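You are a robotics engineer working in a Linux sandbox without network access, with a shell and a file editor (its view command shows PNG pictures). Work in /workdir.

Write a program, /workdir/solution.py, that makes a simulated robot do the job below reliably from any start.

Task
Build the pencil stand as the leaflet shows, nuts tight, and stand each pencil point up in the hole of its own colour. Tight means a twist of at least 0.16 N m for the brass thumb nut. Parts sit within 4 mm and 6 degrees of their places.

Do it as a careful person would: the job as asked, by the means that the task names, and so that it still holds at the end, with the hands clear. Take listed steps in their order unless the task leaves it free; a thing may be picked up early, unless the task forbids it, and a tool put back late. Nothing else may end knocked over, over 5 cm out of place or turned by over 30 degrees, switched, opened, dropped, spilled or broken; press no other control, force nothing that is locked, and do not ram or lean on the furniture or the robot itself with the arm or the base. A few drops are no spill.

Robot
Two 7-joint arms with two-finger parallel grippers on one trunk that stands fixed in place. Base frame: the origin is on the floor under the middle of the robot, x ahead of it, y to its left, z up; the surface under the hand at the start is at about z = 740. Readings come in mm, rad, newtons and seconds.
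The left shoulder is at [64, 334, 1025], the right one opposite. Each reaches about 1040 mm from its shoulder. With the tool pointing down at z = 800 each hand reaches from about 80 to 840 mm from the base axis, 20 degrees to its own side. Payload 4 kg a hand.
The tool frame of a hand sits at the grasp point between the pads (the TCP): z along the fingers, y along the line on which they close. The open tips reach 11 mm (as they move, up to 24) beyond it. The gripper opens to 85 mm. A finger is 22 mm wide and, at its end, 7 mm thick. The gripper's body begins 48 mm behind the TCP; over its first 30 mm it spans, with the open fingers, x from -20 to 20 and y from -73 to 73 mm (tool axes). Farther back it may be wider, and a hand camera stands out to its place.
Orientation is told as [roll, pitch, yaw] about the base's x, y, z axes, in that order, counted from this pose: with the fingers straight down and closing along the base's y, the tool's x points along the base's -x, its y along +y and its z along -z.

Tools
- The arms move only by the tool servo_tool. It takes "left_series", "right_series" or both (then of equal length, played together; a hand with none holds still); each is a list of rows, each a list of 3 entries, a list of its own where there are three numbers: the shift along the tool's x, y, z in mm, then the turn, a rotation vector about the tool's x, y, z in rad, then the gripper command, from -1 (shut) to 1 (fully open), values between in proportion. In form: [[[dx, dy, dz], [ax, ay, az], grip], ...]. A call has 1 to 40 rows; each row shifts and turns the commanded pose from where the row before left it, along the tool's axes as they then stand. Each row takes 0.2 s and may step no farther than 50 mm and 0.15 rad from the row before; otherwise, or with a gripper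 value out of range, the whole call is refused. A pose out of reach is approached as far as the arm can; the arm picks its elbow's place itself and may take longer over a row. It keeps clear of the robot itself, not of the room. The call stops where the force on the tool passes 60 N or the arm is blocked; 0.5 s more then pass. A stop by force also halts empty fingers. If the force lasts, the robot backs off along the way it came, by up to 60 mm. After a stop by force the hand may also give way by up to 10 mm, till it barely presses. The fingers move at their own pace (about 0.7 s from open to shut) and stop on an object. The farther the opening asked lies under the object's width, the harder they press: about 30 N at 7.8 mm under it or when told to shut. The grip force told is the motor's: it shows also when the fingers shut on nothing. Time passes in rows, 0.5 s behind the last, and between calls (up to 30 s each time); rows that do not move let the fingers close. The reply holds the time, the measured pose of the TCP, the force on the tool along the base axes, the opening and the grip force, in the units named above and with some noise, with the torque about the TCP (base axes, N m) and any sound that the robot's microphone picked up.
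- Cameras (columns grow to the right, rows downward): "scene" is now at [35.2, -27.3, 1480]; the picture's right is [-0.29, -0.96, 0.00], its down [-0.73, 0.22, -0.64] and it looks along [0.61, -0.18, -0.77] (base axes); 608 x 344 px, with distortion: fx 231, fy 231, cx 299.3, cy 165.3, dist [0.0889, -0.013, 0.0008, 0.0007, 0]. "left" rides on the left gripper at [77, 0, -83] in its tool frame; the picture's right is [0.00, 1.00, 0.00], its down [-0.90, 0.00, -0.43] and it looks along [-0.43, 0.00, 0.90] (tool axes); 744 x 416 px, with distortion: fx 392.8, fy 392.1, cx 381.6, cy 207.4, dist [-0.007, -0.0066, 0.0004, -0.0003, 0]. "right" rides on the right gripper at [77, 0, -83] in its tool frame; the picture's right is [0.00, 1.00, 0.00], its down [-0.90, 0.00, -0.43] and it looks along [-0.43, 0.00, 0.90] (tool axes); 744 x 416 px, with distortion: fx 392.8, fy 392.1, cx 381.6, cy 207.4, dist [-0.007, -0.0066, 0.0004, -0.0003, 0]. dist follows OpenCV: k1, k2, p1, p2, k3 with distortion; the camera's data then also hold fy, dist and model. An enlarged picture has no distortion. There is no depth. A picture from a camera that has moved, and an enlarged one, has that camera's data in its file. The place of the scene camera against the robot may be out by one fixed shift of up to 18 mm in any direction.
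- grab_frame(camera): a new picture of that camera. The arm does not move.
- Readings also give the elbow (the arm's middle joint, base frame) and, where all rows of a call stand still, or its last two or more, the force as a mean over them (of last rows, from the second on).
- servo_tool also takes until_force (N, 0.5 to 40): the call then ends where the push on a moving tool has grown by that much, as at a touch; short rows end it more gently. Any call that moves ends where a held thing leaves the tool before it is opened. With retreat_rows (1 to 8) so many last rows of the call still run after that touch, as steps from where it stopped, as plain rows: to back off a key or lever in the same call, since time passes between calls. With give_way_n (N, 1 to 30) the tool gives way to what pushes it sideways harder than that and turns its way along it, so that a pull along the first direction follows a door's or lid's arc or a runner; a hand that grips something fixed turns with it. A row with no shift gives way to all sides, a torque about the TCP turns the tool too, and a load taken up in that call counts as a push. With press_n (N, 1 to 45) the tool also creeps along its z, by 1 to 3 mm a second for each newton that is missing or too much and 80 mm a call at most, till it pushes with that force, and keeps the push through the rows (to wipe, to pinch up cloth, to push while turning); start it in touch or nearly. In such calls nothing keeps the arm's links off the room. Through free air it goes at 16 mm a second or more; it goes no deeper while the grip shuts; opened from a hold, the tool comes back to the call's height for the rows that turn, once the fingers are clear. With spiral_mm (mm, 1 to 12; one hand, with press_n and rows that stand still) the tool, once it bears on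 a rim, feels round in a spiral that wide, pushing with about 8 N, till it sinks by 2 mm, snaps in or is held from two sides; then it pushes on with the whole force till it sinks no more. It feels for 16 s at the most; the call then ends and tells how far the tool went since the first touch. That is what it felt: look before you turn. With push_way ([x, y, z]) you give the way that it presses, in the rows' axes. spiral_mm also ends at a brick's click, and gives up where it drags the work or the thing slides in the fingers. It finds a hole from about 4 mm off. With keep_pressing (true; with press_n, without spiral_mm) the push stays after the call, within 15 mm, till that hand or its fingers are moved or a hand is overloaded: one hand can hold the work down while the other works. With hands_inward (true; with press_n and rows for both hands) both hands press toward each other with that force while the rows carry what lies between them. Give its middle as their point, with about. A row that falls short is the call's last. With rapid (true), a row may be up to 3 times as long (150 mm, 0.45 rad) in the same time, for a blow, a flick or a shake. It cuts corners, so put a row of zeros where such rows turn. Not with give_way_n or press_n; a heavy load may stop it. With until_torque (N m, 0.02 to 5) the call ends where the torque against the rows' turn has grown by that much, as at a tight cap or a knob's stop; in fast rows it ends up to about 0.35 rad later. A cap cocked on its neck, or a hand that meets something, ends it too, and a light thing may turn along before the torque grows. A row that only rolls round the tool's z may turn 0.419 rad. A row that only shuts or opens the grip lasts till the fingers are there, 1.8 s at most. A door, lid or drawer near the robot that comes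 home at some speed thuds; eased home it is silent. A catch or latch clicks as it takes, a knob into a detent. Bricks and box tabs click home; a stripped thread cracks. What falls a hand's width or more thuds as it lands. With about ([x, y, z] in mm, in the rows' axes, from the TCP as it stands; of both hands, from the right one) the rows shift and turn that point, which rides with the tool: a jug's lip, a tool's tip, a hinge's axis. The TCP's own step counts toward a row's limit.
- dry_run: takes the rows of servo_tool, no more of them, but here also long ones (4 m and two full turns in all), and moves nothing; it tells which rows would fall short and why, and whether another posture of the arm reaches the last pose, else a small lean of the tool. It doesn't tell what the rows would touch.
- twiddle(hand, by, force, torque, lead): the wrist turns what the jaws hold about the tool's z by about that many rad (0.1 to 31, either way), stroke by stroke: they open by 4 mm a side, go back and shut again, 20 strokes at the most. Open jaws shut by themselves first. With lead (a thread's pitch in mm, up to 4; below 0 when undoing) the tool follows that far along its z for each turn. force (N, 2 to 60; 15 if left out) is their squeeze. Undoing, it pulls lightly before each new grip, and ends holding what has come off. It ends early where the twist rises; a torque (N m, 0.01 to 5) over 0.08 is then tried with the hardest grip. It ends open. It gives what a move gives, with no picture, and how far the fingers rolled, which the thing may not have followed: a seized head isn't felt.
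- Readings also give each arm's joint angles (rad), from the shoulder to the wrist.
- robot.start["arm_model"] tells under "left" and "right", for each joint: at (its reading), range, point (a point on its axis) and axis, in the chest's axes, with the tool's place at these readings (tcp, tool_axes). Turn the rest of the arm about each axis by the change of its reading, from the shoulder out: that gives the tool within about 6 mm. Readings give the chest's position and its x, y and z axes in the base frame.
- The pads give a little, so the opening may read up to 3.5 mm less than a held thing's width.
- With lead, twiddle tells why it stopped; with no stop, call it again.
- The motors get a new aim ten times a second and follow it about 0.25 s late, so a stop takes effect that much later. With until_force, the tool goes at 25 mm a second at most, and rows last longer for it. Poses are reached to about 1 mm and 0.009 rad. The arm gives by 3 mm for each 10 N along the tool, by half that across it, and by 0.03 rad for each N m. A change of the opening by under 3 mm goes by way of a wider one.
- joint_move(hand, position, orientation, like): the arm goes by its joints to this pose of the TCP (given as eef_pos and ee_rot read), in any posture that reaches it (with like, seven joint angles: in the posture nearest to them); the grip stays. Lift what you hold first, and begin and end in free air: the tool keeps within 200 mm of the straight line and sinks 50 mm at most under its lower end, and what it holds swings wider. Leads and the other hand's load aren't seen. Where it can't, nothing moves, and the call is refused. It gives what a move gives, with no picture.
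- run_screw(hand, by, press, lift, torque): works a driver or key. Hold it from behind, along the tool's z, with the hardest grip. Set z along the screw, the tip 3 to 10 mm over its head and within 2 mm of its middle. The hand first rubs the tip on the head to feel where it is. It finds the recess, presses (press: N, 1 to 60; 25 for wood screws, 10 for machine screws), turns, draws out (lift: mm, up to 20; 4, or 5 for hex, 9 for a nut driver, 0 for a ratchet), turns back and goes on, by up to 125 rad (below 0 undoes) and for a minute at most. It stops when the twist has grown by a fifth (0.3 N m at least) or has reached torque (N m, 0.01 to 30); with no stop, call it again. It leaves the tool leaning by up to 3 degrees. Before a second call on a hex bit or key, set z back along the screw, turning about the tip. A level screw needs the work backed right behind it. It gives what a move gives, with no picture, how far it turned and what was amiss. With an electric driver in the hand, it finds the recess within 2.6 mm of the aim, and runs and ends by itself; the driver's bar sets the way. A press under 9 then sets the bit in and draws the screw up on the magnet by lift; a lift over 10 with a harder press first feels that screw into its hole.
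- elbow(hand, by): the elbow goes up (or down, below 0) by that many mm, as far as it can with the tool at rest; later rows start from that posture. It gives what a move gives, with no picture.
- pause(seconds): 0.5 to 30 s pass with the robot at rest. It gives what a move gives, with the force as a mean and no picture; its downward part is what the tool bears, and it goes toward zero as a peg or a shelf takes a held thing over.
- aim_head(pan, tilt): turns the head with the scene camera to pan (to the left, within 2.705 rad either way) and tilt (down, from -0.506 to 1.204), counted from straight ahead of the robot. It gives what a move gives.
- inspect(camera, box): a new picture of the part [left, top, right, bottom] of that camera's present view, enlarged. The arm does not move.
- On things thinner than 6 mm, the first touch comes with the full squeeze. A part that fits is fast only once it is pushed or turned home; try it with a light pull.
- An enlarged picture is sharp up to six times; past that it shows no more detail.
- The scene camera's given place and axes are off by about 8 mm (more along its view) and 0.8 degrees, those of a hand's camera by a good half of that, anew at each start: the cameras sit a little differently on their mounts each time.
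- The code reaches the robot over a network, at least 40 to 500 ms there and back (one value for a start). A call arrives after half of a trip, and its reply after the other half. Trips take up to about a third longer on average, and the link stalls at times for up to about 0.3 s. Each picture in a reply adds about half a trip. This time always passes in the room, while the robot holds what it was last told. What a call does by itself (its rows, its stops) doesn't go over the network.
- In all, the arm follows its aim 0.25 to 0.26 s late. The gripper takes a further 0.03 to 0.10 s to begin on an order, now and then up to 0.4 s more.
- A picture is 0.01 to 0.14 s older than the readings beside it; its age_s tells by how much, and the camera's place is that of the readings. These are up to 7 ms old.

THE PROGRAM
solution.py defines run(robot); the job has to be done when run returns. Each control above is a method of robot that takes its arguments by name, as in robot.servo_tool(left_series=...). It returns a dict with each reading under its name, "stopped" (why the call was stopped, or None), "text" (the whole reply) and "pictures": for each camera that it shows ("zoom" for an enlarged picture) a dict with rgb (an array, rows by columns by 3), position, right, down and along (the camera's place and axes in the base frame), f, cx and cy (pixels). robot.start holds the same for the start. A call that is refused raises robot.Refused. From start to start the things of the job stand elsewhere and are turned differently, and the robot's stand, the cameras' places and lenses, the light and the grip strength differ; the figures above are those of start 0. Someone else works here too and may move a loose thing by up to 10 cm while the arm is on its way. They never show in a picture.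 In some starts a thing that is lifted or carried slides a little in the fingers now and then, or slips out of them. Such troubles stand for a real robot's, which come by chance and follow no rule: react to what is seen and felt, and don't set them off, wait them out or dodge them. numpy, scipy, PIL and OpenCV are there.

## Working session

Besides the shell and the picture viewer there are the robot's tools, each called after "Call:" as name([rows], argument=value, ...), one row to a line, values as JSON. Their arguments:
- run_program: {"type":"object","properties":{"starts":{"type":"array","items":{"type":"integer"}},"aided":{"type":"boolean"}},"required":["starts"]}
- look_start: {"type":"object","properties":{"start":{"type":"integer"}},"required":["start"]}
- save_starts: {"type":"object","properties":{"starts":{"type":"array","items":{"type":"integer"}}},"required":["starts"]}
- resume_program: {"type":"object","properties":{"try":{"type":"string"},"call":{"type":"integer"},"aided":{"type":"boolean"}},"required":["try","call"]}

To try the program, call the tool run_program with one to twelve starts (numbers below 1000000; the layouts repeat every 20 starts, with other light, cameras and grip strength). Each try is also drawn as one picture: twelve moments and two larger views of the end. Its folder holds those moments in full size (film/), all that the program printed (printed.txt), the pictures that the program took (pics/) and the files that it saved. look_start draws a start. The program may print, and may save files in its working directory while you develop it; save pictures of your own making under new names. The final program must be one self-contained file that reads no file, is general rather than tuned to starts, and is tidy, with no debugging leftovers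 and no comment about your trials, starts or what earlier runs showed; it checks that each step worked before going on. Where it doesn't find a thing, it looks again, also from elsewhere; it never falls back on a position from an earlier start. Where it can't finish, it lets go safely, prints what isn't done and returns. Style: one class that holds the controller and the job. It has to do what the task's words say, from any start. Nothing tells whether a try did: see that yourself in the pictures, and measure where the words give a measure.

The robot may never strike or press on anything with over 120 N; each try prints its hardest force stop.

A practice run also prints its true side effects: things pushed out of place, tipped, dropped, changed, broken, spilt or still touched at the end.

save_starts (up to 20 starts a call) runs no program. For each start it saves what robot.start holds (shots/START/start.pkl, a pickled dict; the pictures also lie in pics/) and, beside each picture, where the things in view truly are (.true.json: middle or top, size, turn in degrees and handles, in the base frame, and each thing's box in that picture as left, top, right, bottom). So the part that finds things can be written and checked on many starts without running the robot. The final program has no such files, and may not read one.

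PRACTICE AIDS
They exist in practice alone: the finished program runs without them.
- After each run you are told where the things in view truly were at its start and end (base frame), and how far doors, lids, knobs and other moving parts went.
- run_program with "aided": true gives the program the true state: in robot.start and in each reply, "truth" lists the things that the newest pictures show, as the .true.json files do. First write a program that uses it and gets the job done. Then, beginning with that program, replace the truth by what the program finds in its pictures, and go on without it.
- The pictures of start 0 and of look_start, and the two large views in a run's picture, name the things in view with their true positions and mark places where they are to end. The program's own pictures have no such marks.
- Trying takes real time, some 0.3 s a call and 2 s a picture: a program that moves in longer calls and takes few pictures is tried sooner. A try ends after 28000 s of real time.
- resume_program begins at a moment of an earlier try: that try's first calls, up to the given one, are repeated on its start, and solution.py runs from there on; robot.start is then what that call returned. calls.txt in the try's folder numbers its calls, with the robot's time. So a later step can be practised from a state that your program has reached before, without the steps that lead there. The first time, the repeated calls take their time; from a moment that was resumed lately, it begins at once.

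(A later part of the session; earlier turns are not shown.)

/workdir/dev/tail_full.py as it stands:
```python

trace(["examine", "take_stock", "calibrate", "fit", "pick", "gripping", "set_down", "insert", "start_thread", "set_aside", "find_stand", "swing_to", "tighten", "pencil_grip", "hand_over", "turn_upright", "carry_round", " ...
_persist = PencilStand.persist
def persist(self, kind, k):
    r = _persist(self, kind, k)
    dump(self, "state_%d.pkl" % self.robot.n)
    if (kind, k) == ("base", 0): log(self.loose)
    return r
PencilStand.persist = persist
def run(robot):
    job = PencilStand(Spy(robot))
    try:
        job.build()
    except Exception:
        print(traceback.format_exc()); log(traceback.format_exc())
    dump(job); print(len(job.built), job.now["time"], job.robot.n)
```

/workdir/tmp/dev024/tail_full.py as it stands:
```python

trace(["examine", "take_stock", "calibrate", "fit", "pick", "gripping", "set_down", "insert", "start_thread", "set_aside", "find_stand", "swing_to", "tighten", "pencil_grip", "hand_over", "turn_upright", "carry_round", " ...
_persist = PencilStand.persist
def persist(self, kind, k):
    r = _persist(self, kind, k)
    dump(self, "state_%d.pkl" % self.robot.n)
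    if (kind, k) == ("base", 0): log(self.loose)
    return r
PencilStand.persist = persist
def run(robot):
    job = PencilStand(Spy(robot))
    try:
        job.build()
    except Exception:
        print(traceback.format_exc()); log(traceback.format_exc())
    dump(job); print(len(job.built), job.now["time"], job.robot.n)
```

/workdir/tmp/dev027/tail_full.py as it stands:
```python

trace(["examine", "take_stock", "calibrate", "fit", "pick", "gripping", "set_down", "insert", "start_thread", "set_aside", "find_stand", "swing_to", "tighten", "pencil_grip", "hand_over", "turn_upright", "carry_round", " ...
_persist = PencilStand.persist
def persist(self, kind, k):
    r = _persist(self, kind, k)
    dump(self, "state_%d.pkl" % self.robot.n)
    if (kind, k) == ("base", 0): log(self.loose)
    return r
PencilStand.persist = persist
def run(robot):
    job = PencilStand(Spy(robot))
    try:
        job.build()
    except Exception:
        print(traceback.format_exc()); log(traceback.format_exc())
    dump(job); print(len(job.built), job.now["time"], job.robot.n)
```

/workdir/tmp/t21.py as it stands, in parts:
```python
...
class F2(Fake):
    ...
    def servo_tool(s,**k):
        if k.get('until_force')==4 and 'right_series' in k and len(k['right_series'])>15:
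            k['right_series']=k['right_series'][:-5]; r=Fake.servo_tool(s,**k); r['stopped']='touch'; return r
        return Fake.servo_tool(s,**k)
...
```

View /workdir/tmp/m.png

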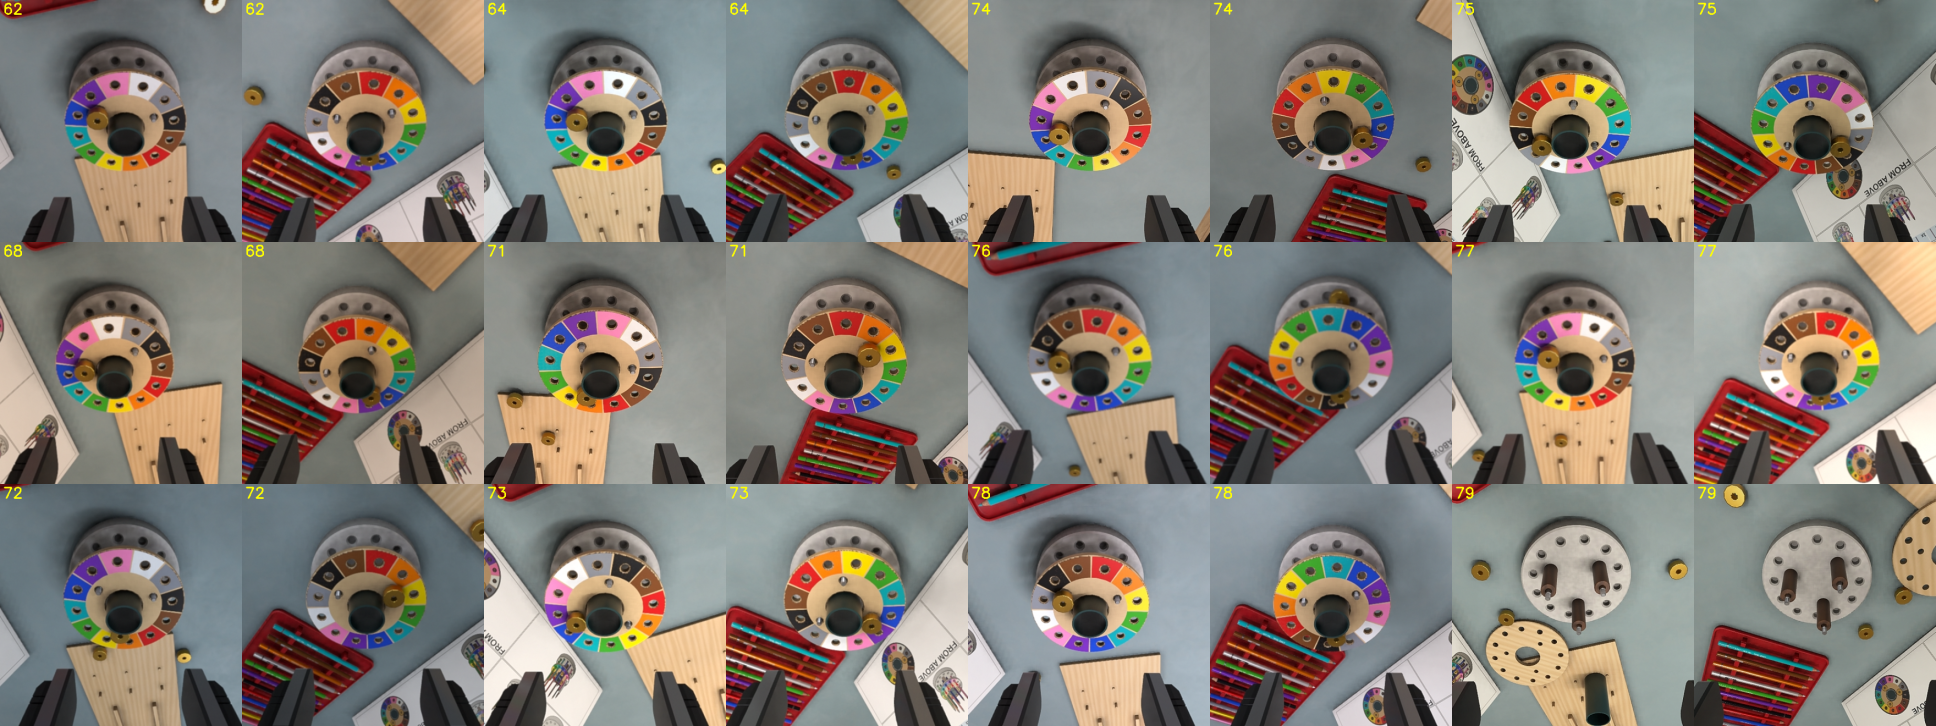

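```bash
cd /workdir; grep -l PROBE runs/028_start*/log.txt; grep -n "twiddle" runs/027_start76/calls.txt | head -4 | cut -c1-200; sed -n 144,152p runs/027_start76/calls.txt | cut -c1-200; cat dev/tail_resume.py; f=$(grep -l PROBE runs/028_start*/log.txt | sed -n 2p); grep -B135 PROBE $f | grep -E "#|TWID" | grep -v pause | cut -c1-250 | head -24
```

```text
runs/028_start74/log.txt
runs/028_start76/log.txt
runs/028_start77/log.txt
runs/028_start78/log.txt
146:146 332.9 s twiddle
147:147 402.6 s twiddle
148:148 449.6 s twiddle
194:194 582.6 s twiddle
144 272.0 s servo_tool
145 273.4 s servo_tool
146 332.9 s twiddle
147 402.6 s twiddle
148 449.6 s twiddle
149 450.6 s servo_tool
150 450.7 s inspect
151 453.9 s servo_tool
152 454.0 s inspect

exec(open("/workdir/dev/tail_full.py").read().split("def run(robot)")[0])
import glob, re, json
def restored(robot):
    key = "right p=%s" % robot.start["right_eef_pos"]; t = "t=%.1f " % robot.start["time"]
    for f in sorted(glob.glob("/workdir/runs/*/log.txt")):
        for l in open(f):
            if t in l and key in l:
                call, run = int(re.match(r"\s+#(\d+)", l)[1]), f[:-8]
                n = max(int(g.split("_")[-1][:-4]) for g in glob.glob(run + "/state_*.pkl") if int(g.split("_")[-1][:-4]) <= call)
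                job = PencilStand.__new__(PencilStand)
                vars(job).update(ghosts=[], missed=[], doubted=np.zeros(3))
                vars(job).update(pickle.load(open("%s/state_%d.pkl" % (run, n), "rb")))
                job.robot = Spy(robot); job.now = robot.start
                job.aim = {h: job.pose(h) for h in HANDS}; job.gap = {h: min(job.now[h + "_grip_width"], 85.0) for h in HANDS}
                print("resumed", run, call, n)
                return job, n == call
def run(robot):
    job, clean = restored(robot)
    conf = json.load(open("/workdir/tmp/resume.json"))
    try:
        exec(conf.get("before", ""))
        steps = [s for s in STEPS[1:] if job.count(s[0]) <= s[1]][:conf.get("steps", 99)]
        if not clean or conf.get("retry"):
            job.loose = [p for p in job.loose if p.kind != steps[0][0]]
            first = job.attempt
            job.attempt = lambda kind, k, trial: first(kind, k, trial + ((kind, k) == steps[0]))
            globals()["dump"] = lambda job, name="state.pkl": pickle.dump({k: v for k, v in vars(job).items() if k not in ("robot", "attempt")}, open(name, "wb"))
        STEPS[:] = steps
        job.build()
    except Exception:
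        print(traceback.format_exc()); log(traceback.format_exc())
    dump(job); print(len(job.built), job.now["time"], job.robot.n)
  #340 t=687.0 servo_tool {'until_force': 3, 'right_series': 5} right p=[681.9, -241.1, 858.8] F=[0.0, -0.1, 0.2] T=[0.0, 0.03, -0.01] w=24.1 ff=23.9 j=[-0.1, 1.0, -0.5, 1.0, 0.5, 1.3, -1.4] {'stopped': "stopped in row 2 (right hand): the force on th
  #341 t=688.5 servo_tool {'until_force': 3, 'right_series': 5} right p=[681.9, -240.3, 862.4] F=[0.4, -0.2, 0.1] T=[-0.02, 0.0, -0.01] w=24.1 ff=23.6 j=[-0.1, 1.0, -0.5, 1.0, 0.5, 1.3, -1.4] 
  #342 t=691.8 servo_tool {'right_series': 9} right p=[680.8, -240.0, 871.0] F=[0.3, 0.1, -0.7] T=[0.05, 0.01, -0.01] w=24.1 ff=23.8 j=[-0.2, 1.1, -1.0, 1.0, 0.9, 1.4, 0.8] 
  #343 t=692.6 servo_tool {'right_series': 1} right p=[679.7, -240.3, 870.9] F=[-0.2, -0.3, -0.6] T=[0.01, 0.0, 0.04] w=24.1 ff=23.3 j=[-0.2, 1.1, -1.0, 1.0, 0.9, 1.4, 0.8] 
  #344 t=0.0 inspect {'camera': 'right', 'box': [0, 0, 744, 416]} {'0.98 times; it has an f, cx and cy of its own': ''}
  #345 t=693.5 servo_tool {'right_series': 1} right p=[678.7, -239.6, 863.7] F=[-1.0, -0.6, 0.2] T=[-0.01, 0.01, 0.01] w=24.1 ff=23.5 j=[-0.2, 1.1, -1.0, 1.0, 0.9, 1.4, 0.8] 
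  #346 t=695.5 servo_tool {'until_force': 4, 'right_series': 8} right p=[678.8, -239.4, 858.7] F=[0.1, 0.5, 1.3] T=[0.01, -0.03, -0.02] w=24.1 ff=23.6 j=[-0.2, 1.1, -1.0, 1.0, 0.9, 1.4, 0.8] {'stopped': "stopped in row 7 (right hand): the force on th
  #347 t=699.8 servo_tool {'press_n': 5, 'right_series': 7} right p=[679.0, -238.9, 858.7] F=[1.2, 1.1, 3.1] T=[0.01, -0.02, 0.03] w=24.1 ff=23.6 j=[-0.0, 1.0, -0.4, 1.0, 0.4, 1.2, -1.4] 
  #348 t=701.4 servo_tool {'until_force': 3, 'right_series': 5} right p=[678.5, -239.9, 859.2] F=[0.0, -0.2, 0.4] T=[-0.01, 0.04, 0.02] w=24.1 ff=23.7 j=[-0.0, 1.0, -0.4, 1.0, 0.4, 1.3, -1.4] 
  #349 t=704.8 servo_tool {'right_series': 9} right p=[678.0, -239.2, 868.8] F=[-0.4, 0.8, -0.6] T=[-0.01, 0.04, 0.0] w=24.1 ff=23.4 j=[-0.2, 1.1, -1.0, 1.0, 0.9, 1.4, 0.8] 
  #350 t=706.1 servo_tool {'right_series': 3} right p=[680.6, -239.9, 870.4] F=[0.1, -0.5, -0.9] T=[0.02, 0.02, -0.02] w=24.1 ff=23.7 j=[-0.2, 1.1, -1.0, 1.0, 0.9, 1.4, 0.8] 
  #351 t=0.0 inspect {'camera': 'right', 'box': [0, 0, 744, 416]} {'0.98 times; it has an f, cx and cy of its own': ''}
  #352 t=707.1 servo_tool {'right_series': 1} right p=[679.8, -238.1, 861.9] F=[-1.1, -0.7, -0.1] T=[0.06, -0.02, 0.0] w=24.1 ff=23.5 j=[-0.2, 1.1, -1.0, 1.0, 0.9, 1.4, 0.8] 
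  #353 t=707.9 servo_tool {'right_series': 1} right p=[680.0, -238.0, 863.5] F=[1.0, -0.4, 0.2] T=[0.01, -0.02, 0.02] w=24.1 ff=24.1 j=[-0.2, 1.1, -1.0, 1.0, 0.9, 1.4, 0.8] 
  #354 t=709.8 servo_tool {'until_force': 4, 'right_series': 8} right p=[679.6, -237.2, 856.9] F=[-2.9, -0.2, 0.6] T=[-0.02, 0.05, -0.03] w=24.1 ff=23.9 j=[-0.2, 1.1, -1.0, 1.0, 0.9, 1.4, 0.8] {'stopped': "stopped in row 6 (right hand): the force on 
  #355 t=714.1 servo_tool {'press_n': 5, 'right_series': 7} right p=[679.7, -236.8, 856.1] F=[-2.9, 1.2, 3.2] T=[0.05, 0.05, 0.01] w=24.1 ff=24.1 j=[-0.0, 1.0, -0.5, 1.0, 0.4, 1.2, -1.4] 
  #356 t=715.2 servo_tool {'until_force': 3, 'right_series': 5} right p=[679.7, -236.8, 856.1] F=[-3.2, 0.5, 1.2] T=[0.04, 0.0, 0.02] w=24.1 ff=23.9 j=[-0.0, 1.0, -0.5, 1.0, 0.4, 1.2, -1.4] {'stopped': "stopped in row 3 (right hand): the force on the
  #357 t=716.6 servo_tool {'until_force': 3, 'right_series': 5} right p=[679.7, -236.8, 856.1] F=[-1.2, 1.4, -0.8] T=[0.06, 0.03, -0.01] w=24.1 ff=24.3 j=[-0.0, 1.0, -0.5, 1.0, 0.4, 1.2, -1.4] {'stopped': "stopped in row 4 (right hand): the force on 
  #358 t=776.8 twiddle {'hand': 'right', 'by': 31, 'force': 15, 'torque': 0.22, 'lead': 1.0} right p=[679.4, -237.3, 854.0] F=[0.4, -0.1, 0.6] T=[-0.01, -0.01, 0.02] w=36.0 ff=0.0 j=[0.4, 0.9, 0.5, 1.1, -0.4, 1.2, -2.7] {'fingers rolled': 14.312, 'st
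TWIDDLE 14.31 -0.11
  #359 t=848.6 twiddle {'hand': 'right', 'by': 31, 'force': 15, 'torque': 0.22, 'lead': 1.0} right p=[679.5, -236.7, 852.1] F=[0.0, -0.1, 1.0] T=[-0.01, 0.0, -0.01] w=36.0 ff=0.0 j=[0.4, 1.0, 0.6, 1.1, -0.5, 1.3, -2.8] {'fingers rolled': 15.882, 'str
TWIDDLE 30.19 0.52
  #360 t=889.4 twiddle {'hand': 'right', 'by': 31, 'force': 15, 'torque': 0.22, 'lead': 1.0} right p=[679.8, -237.0, 852.1] F=[0.5, 0.6, -0.3] T=[-0.02, 0.01, 0.0] w=36.3 ff=0.1 j=[0.3, 0.9, 0.4, 1.0, -0.3, 1.2, -1.7] {'stopped': 'the twist at the wr
TWIDDLE 36.2 0.72
```

```bash
cd /workdir; cat > solution.py <<'EOF'
import numpy as np, cv2
def run(robot):
    Z = [0, 0, 0]
    def T(n=8):
        rs = [robot.pause(seconds=0.5) for _ in range(n)]
        r = rs[-1]
        return "yaw=%.3f T=%.3f (first %.2f last %.2f) F=%s w=%s ff=%s z=%s" % (r["right_ee_rot"][2], np.mean([r["right_torque"][2] for r in rs]), np.mean([r["right_torque"][2] for r in rs[:3]]), np.mean([r["right_torque"][2] for r in rs[-3:]]), np.mean([r["right_contact_force"] for r in rs], 0).round(1), r["right_grip_width"], r["right_finger_force"], r["right_eef_pos"][2])
    def shot():
        robot.inspect(camera="right", box=[281, 170, 481, 282])
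    f = open("out.txt", "w")
    def say(*a): print(*a, file=f, flush=True)
    say("open", T()); shot()
    robot.servo_tool(right_series=[[Z, Z, -1]])
    say("shut", T()); shot()
    for n in range(16):
        robot.servo_tool(right_series=[[Z, [0, 0, 0.05], -1]])
        say(n, T())
        if n % 3 == 2: shot()
    robot.servo_tool(right_series=[[Z, Z, -0.2]])
    say("open", T()); shot()
EOF
```

```text
(no output)
```

Call:
resume_program(try="027_start76", call=148)

```text
start 76: the program ran to its end; ended at 462 s after 178 calls; force stops 0; side effects: stand cup is still touched; picture: runs/029_start76/film.png
truly, at the start (base frame, mm): stone stand base middle [626.0, -209.0, 786.0], turned -85.0 degrees; walnut spacer middle [778.0, -226.0, 765.0], turned 72.0 degrees; walnut spacer middle [510.0, -76.0, 765.0], turned -142.0 degrees; walnut spacer middle [766.0, -58.0, 765.0], turned -51.0 degrees; colour wheel ring middle [638.0, 160.0, 764.0], turned -15.0 degrees; teal brush cup middle [489.0, 100.0, 782.0], turned 81.0 degrees; signal red pencil middle [639.0, -511.0, 760.0], turned 178.0 degrees; bright orange pencil middle [646.0, -386.0, 760.0], turned 178.0 degrees; canary yellow pencil middle [641.0, -586.0, 760.0], turned -2.0 degrees; meadow green pencil middle [642.0, -436.0, 760.0], turned 178.0 degrees; lake teal pencil middle [648.0, -336.0, 760.0], turned 178.0 degrees; true blue pencil middle [643.0, -536.0, 760.0], turned -2.0 degrees; royal purple pencil middle [641.0, -461.0, 760.0], turned 178.0 degrees; lotus pink pencil middle [638.0, -611.0, 760.0], turned 178.0 degrees; chalk white pencil middle [647.0, -411.0, 760.0], turned 178.0 degrees; mist grey pencil middle [638.0, -561.0, 760.0], turned 178.0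 degrees
truly, at the end (base frame, mm): stone stand base middle [626.0, -209.0, 786.0], turned -85.0 degrees; walnut spacer middle [653.0, -232.0, 791.0], turned 77.0 degrees; walnut spacer middle [592.0, -221.0, 791.0], turned -149.0 degrees; walnut spacer middle [633.0, -175.0, 791.0], turned -49.0 degrees; colour wheel ring middle [638.0, 160.0, 764.0], turned -15.0 degrees; teal brush cup middle [486.0, 99.0, 784.0], turned 81.0 degrees; signal red pencil middle [639.0, -511.0, 760.0], turned 178.0 degrees; bright orange pencil middle [646.0, -386.0, 760.0], turned 178.0 degrees; canary yellow pencil middle [641.0, -586.0, 760.0], turned -2.0 degrees; meadow green pencil middle [642.0, -436.0, 760.0], turned 178.0 degrees; lake teal pencil middle [648.0, -336.0, 760.0], turned 178.0 degrees; true blue pencil middle [643.0, -536.0, 760.0], turned -2.0 degrees; royal purple pencil middle [641.0, -461.0, 760.0], turned 178.0 degrees; lotus pink pencil middle [638.0, -611.0, 760.0], turned 178.0 degrees; chalk white pencil middle [647.0, -411.0, 760.0], turned 178.0 degrees; mist grey pencil middle [638.0, -561.0, 760.0], turned 178.0 degrees
```

```bash
cd /workdir; cat runs/029_start76/out.txt | head -30; cat runs/029_start76/printed.txt; sed -n '100,180p' runs/029_start76/calls.txt | tr '\n' ';' | cut -c1-2500; echo; sed -n '100,150p' runs/027_start76/calls.txt | tr '\n' ';'
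```

```text
open yaw=2.665 T=-0.009 (first -0.02 last -0.01) F=[ 0.1  0.4 -0.1] w=0.4 ff=19.2 z=777.1
shut yaw=2.665 T=-0.004 (first -0.01 last 0.00) F=[-0.2 -0.  -0.4] w=0.4 ff=19.9 z=777.1
0 yaw=2.615 T=0.019 (first 0.01 last 0.02) F=[-0.2 -0.2 -0.1] w=0.4 ff=19.2 z=777.5
1 yaw=2.564 T=-0.003 (first 0.01 last -0.01) F=[-0.2 -0.2 -0.3] w=0.4 ff=19.2 z=777.0
2 yaw=2.518 T=0.010 (first 0.00 last 0.02) F=[0.  0.3 0.4] w=0.4 ff=19.1 z=777.0
3 yaw=2.468 T=0.005 (first 0.01 last 0.01) F=[ 0.2 -0.4  0.4] w=0.4 ff=19.4 z=777.5
4 yaw=2.419 T=-0.010 (first -0.04 last 0.01) F=[-0.   0.1 -0. ] w=0.4 ff=19.1 z=777.2
5 yaw=2.363 T=-0.010 (first -0.01 last -0.01) F=[-0.   0.1 -0.4] w=0.4 ff=19.5 z=777.3
6 yaw=2.314 T=0.007 (first -0.01 last 0.01) F=[-0.4  0.1 -0.1] w=0.4 ff=19.0 z=777.1
7 yaw=2.265 T=0.009 (first 0.02 last 0.01) F=[-0.  -0.1 -0.2] w=0.4 ff=19.2 z=777.1
8 yaw=2.219 T=0.001 (first 0.01 last -0.02) F=[ 0.2 -0.2  0.2] w=0.4 ff=18.8 z=777.6
9 yaw=2.162 T=-0.005 (first 0.01 last -0.02) F=[ 0.1 -0.2  0.1] w=0.4 ff=19.5 z=777.4
10 yaw=2.115 T=-0.014 (first -0.01 last -0.03) F=[-0.1  0.2 -0. ] w=0.4 ff=20.3 z=777.4
11 yaw=2.068 T=0.007 (first -0.02 last 0.02) F=[-0.2 -0.   0.4] w=0.4 ff=19.4 z=776.7
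12 yaw=2.014 T=0.010 (first 0.03 last 0.01) F=[ 0.2 -0.1 -0.2] w=0.4 ff=19.7 z=777.0
13 yaw=1.967 T=0.005 (first 0.01 last 0.01) F=[ 0.1 -0.1 -0.2] w=0.4 ff=19.3 z=777.3
14 yaw=1.917 T=0.007 (first 0.00 last 0.01) F=[-0.3  0.3  0.1] w=0.4 ff=19.5 z=777.1
15 yaw=1.867 T=-0.001 (first 0.02 last -0.02) F=[ 0.1 -0.5 -0.2] w=0.4 ff=19.7 z=776.8
open yaw=1.867 T=-0.003 (first -0.00 last -0.01) F=[-0.2 -0.2 -0.1] w=33.7 ff=0.1 z=776.8
100 204.8 s servo_tool;101 207.1 s servo_tool;102 208.5 s servo_tool;103 209.7 s servo_tool;104 209.7 s inspect;105 212.1 s servo_tool;106 212.1 s inspect;107 214.9 s servo_tool;108 215.0 s inspect;109 218.5 s servo_tool;110 218.6 s inspect;111 223.1 s servo_tool;112 223.2 s inspect;113 224.0 s servo_tool;114 225.6 s servo_tool;115 227.1 s servo_tool;116 227.9 s servo_tool;117 229.7 s servo_tool;118 229.8 s inspect;119 230.6 s servo_tool;120 231.4 s servo_tool;121 233.5 s servo_tool;122 237.9 s servo_tool;123 239.4 s servo_tool;124 242.7 s servo_tool;125 243.9 s servo_tool;126 243.9 s inspect;127 244.8 s servo_tool;128 247.0 s servo_tool;129 251.3 s servo_tool;130 252.4 s servo_tool;131 255.7 s servo_tool;132 256.9 s servo_tool;133 256.9 s inspect;134 257.8 s servo_tool;135 259.3 s servo_tool;136 263.6 s servo_tool;137 264.7 s servo_tool;138 268.1 s servo_tool;139 269.3 s servo_tool;140 269.4 s inspect;141 270.2 s servo_tool;142 272.0 s servo_tool;143 276.4 s servo_tool;144 277.9 s servo_tool;145 279.4 s servo_tool;146 281.5 s twiddle;147 283.5 s twiddle;148 285.6 s twiddle;149 286.6 s pause;150 287.7 s pause;151 288.7 s pause;152 289.8 s pause;153 290.8 s pause;154 291.9 s pause;155 292.9 s pause;156 294.0 s pause;157 294.1 s inspect;158 294.9 s servo_tool;159 296.0 s pause;160 297.0 s pause;161 298.1 s pause;162 299.1 s pause;163 300.2 s pause;164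 301.2 s pause;165 302.3 s pause;166 303.4 s pause;167 303.4 s inspect;168 304.2 s servo_tool;169 305.3 s pause;170 306.4 s pause;171 307.5 s pause;172 308.5 s pause;173 309.6 s pause;174 310.6 s pause;175 311.7 s pause;176 312.8 s pause;177 313.7 s servo_tool;178 314.8 s pause;179 315.9 s pause;180 316.9 s pause;

100 197.1 s servo_tool;101 198.4 s servo_tool;102 199.4 s servo_tool;103 200.6 s servo_tool;104 200.7 s inspect;105 202.9 s servo_tool;106 203.0 s inspect;107 205.5 s servo_tool;108 205.5 s inspect;109 210.2 s servo_tool;110 210.3 s inspect;111 214.8 s servo_tool;112 214.8 s inspect;113 215.6 s servo_tool;114 217.2 s servo_tool;115 218.2 s servo_tool;116 218.9 s servo_tool;117 221.8 s servo_tool;118 221.8 s inspect;119 223.6 s servo_tool;120 225.2 s servo_tool;121 227.1 s servo_tool;122 231.4 s servo_tool;123 233.0 s servo_tool;124 235.8 s servo_tool;125 237.0 s servo_tool;126 237.1 s inspect;127 237.9 s servo_tool;128 239.9 s servo_tool;129 244.3 s servo_tool;130 245.9 s servo_tool;131 249.1 s servo_tool;132 250.4 s servo_tool;133 250.4 s inspect;134 251.4 s servo_tool;135 253.3 s servo_tool;136 257.6 s servo_tool;137 259.2 s servo_tool;138 262.5 s servo_tool;139 263.7 s servo_tool;140 263.8 s inspect;141 264.6 s servo_tool;142 266.5 s servo_tool;143 270.9 s servo_tool;144 272.0 s servo_tool;145 273.4 s servo_tool;146 332.9 s twiddle;147 402.6 s twiddle;148 449.6 s twiddle;149 450.6 s servo_tool;150 450.7 s inspect;
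```

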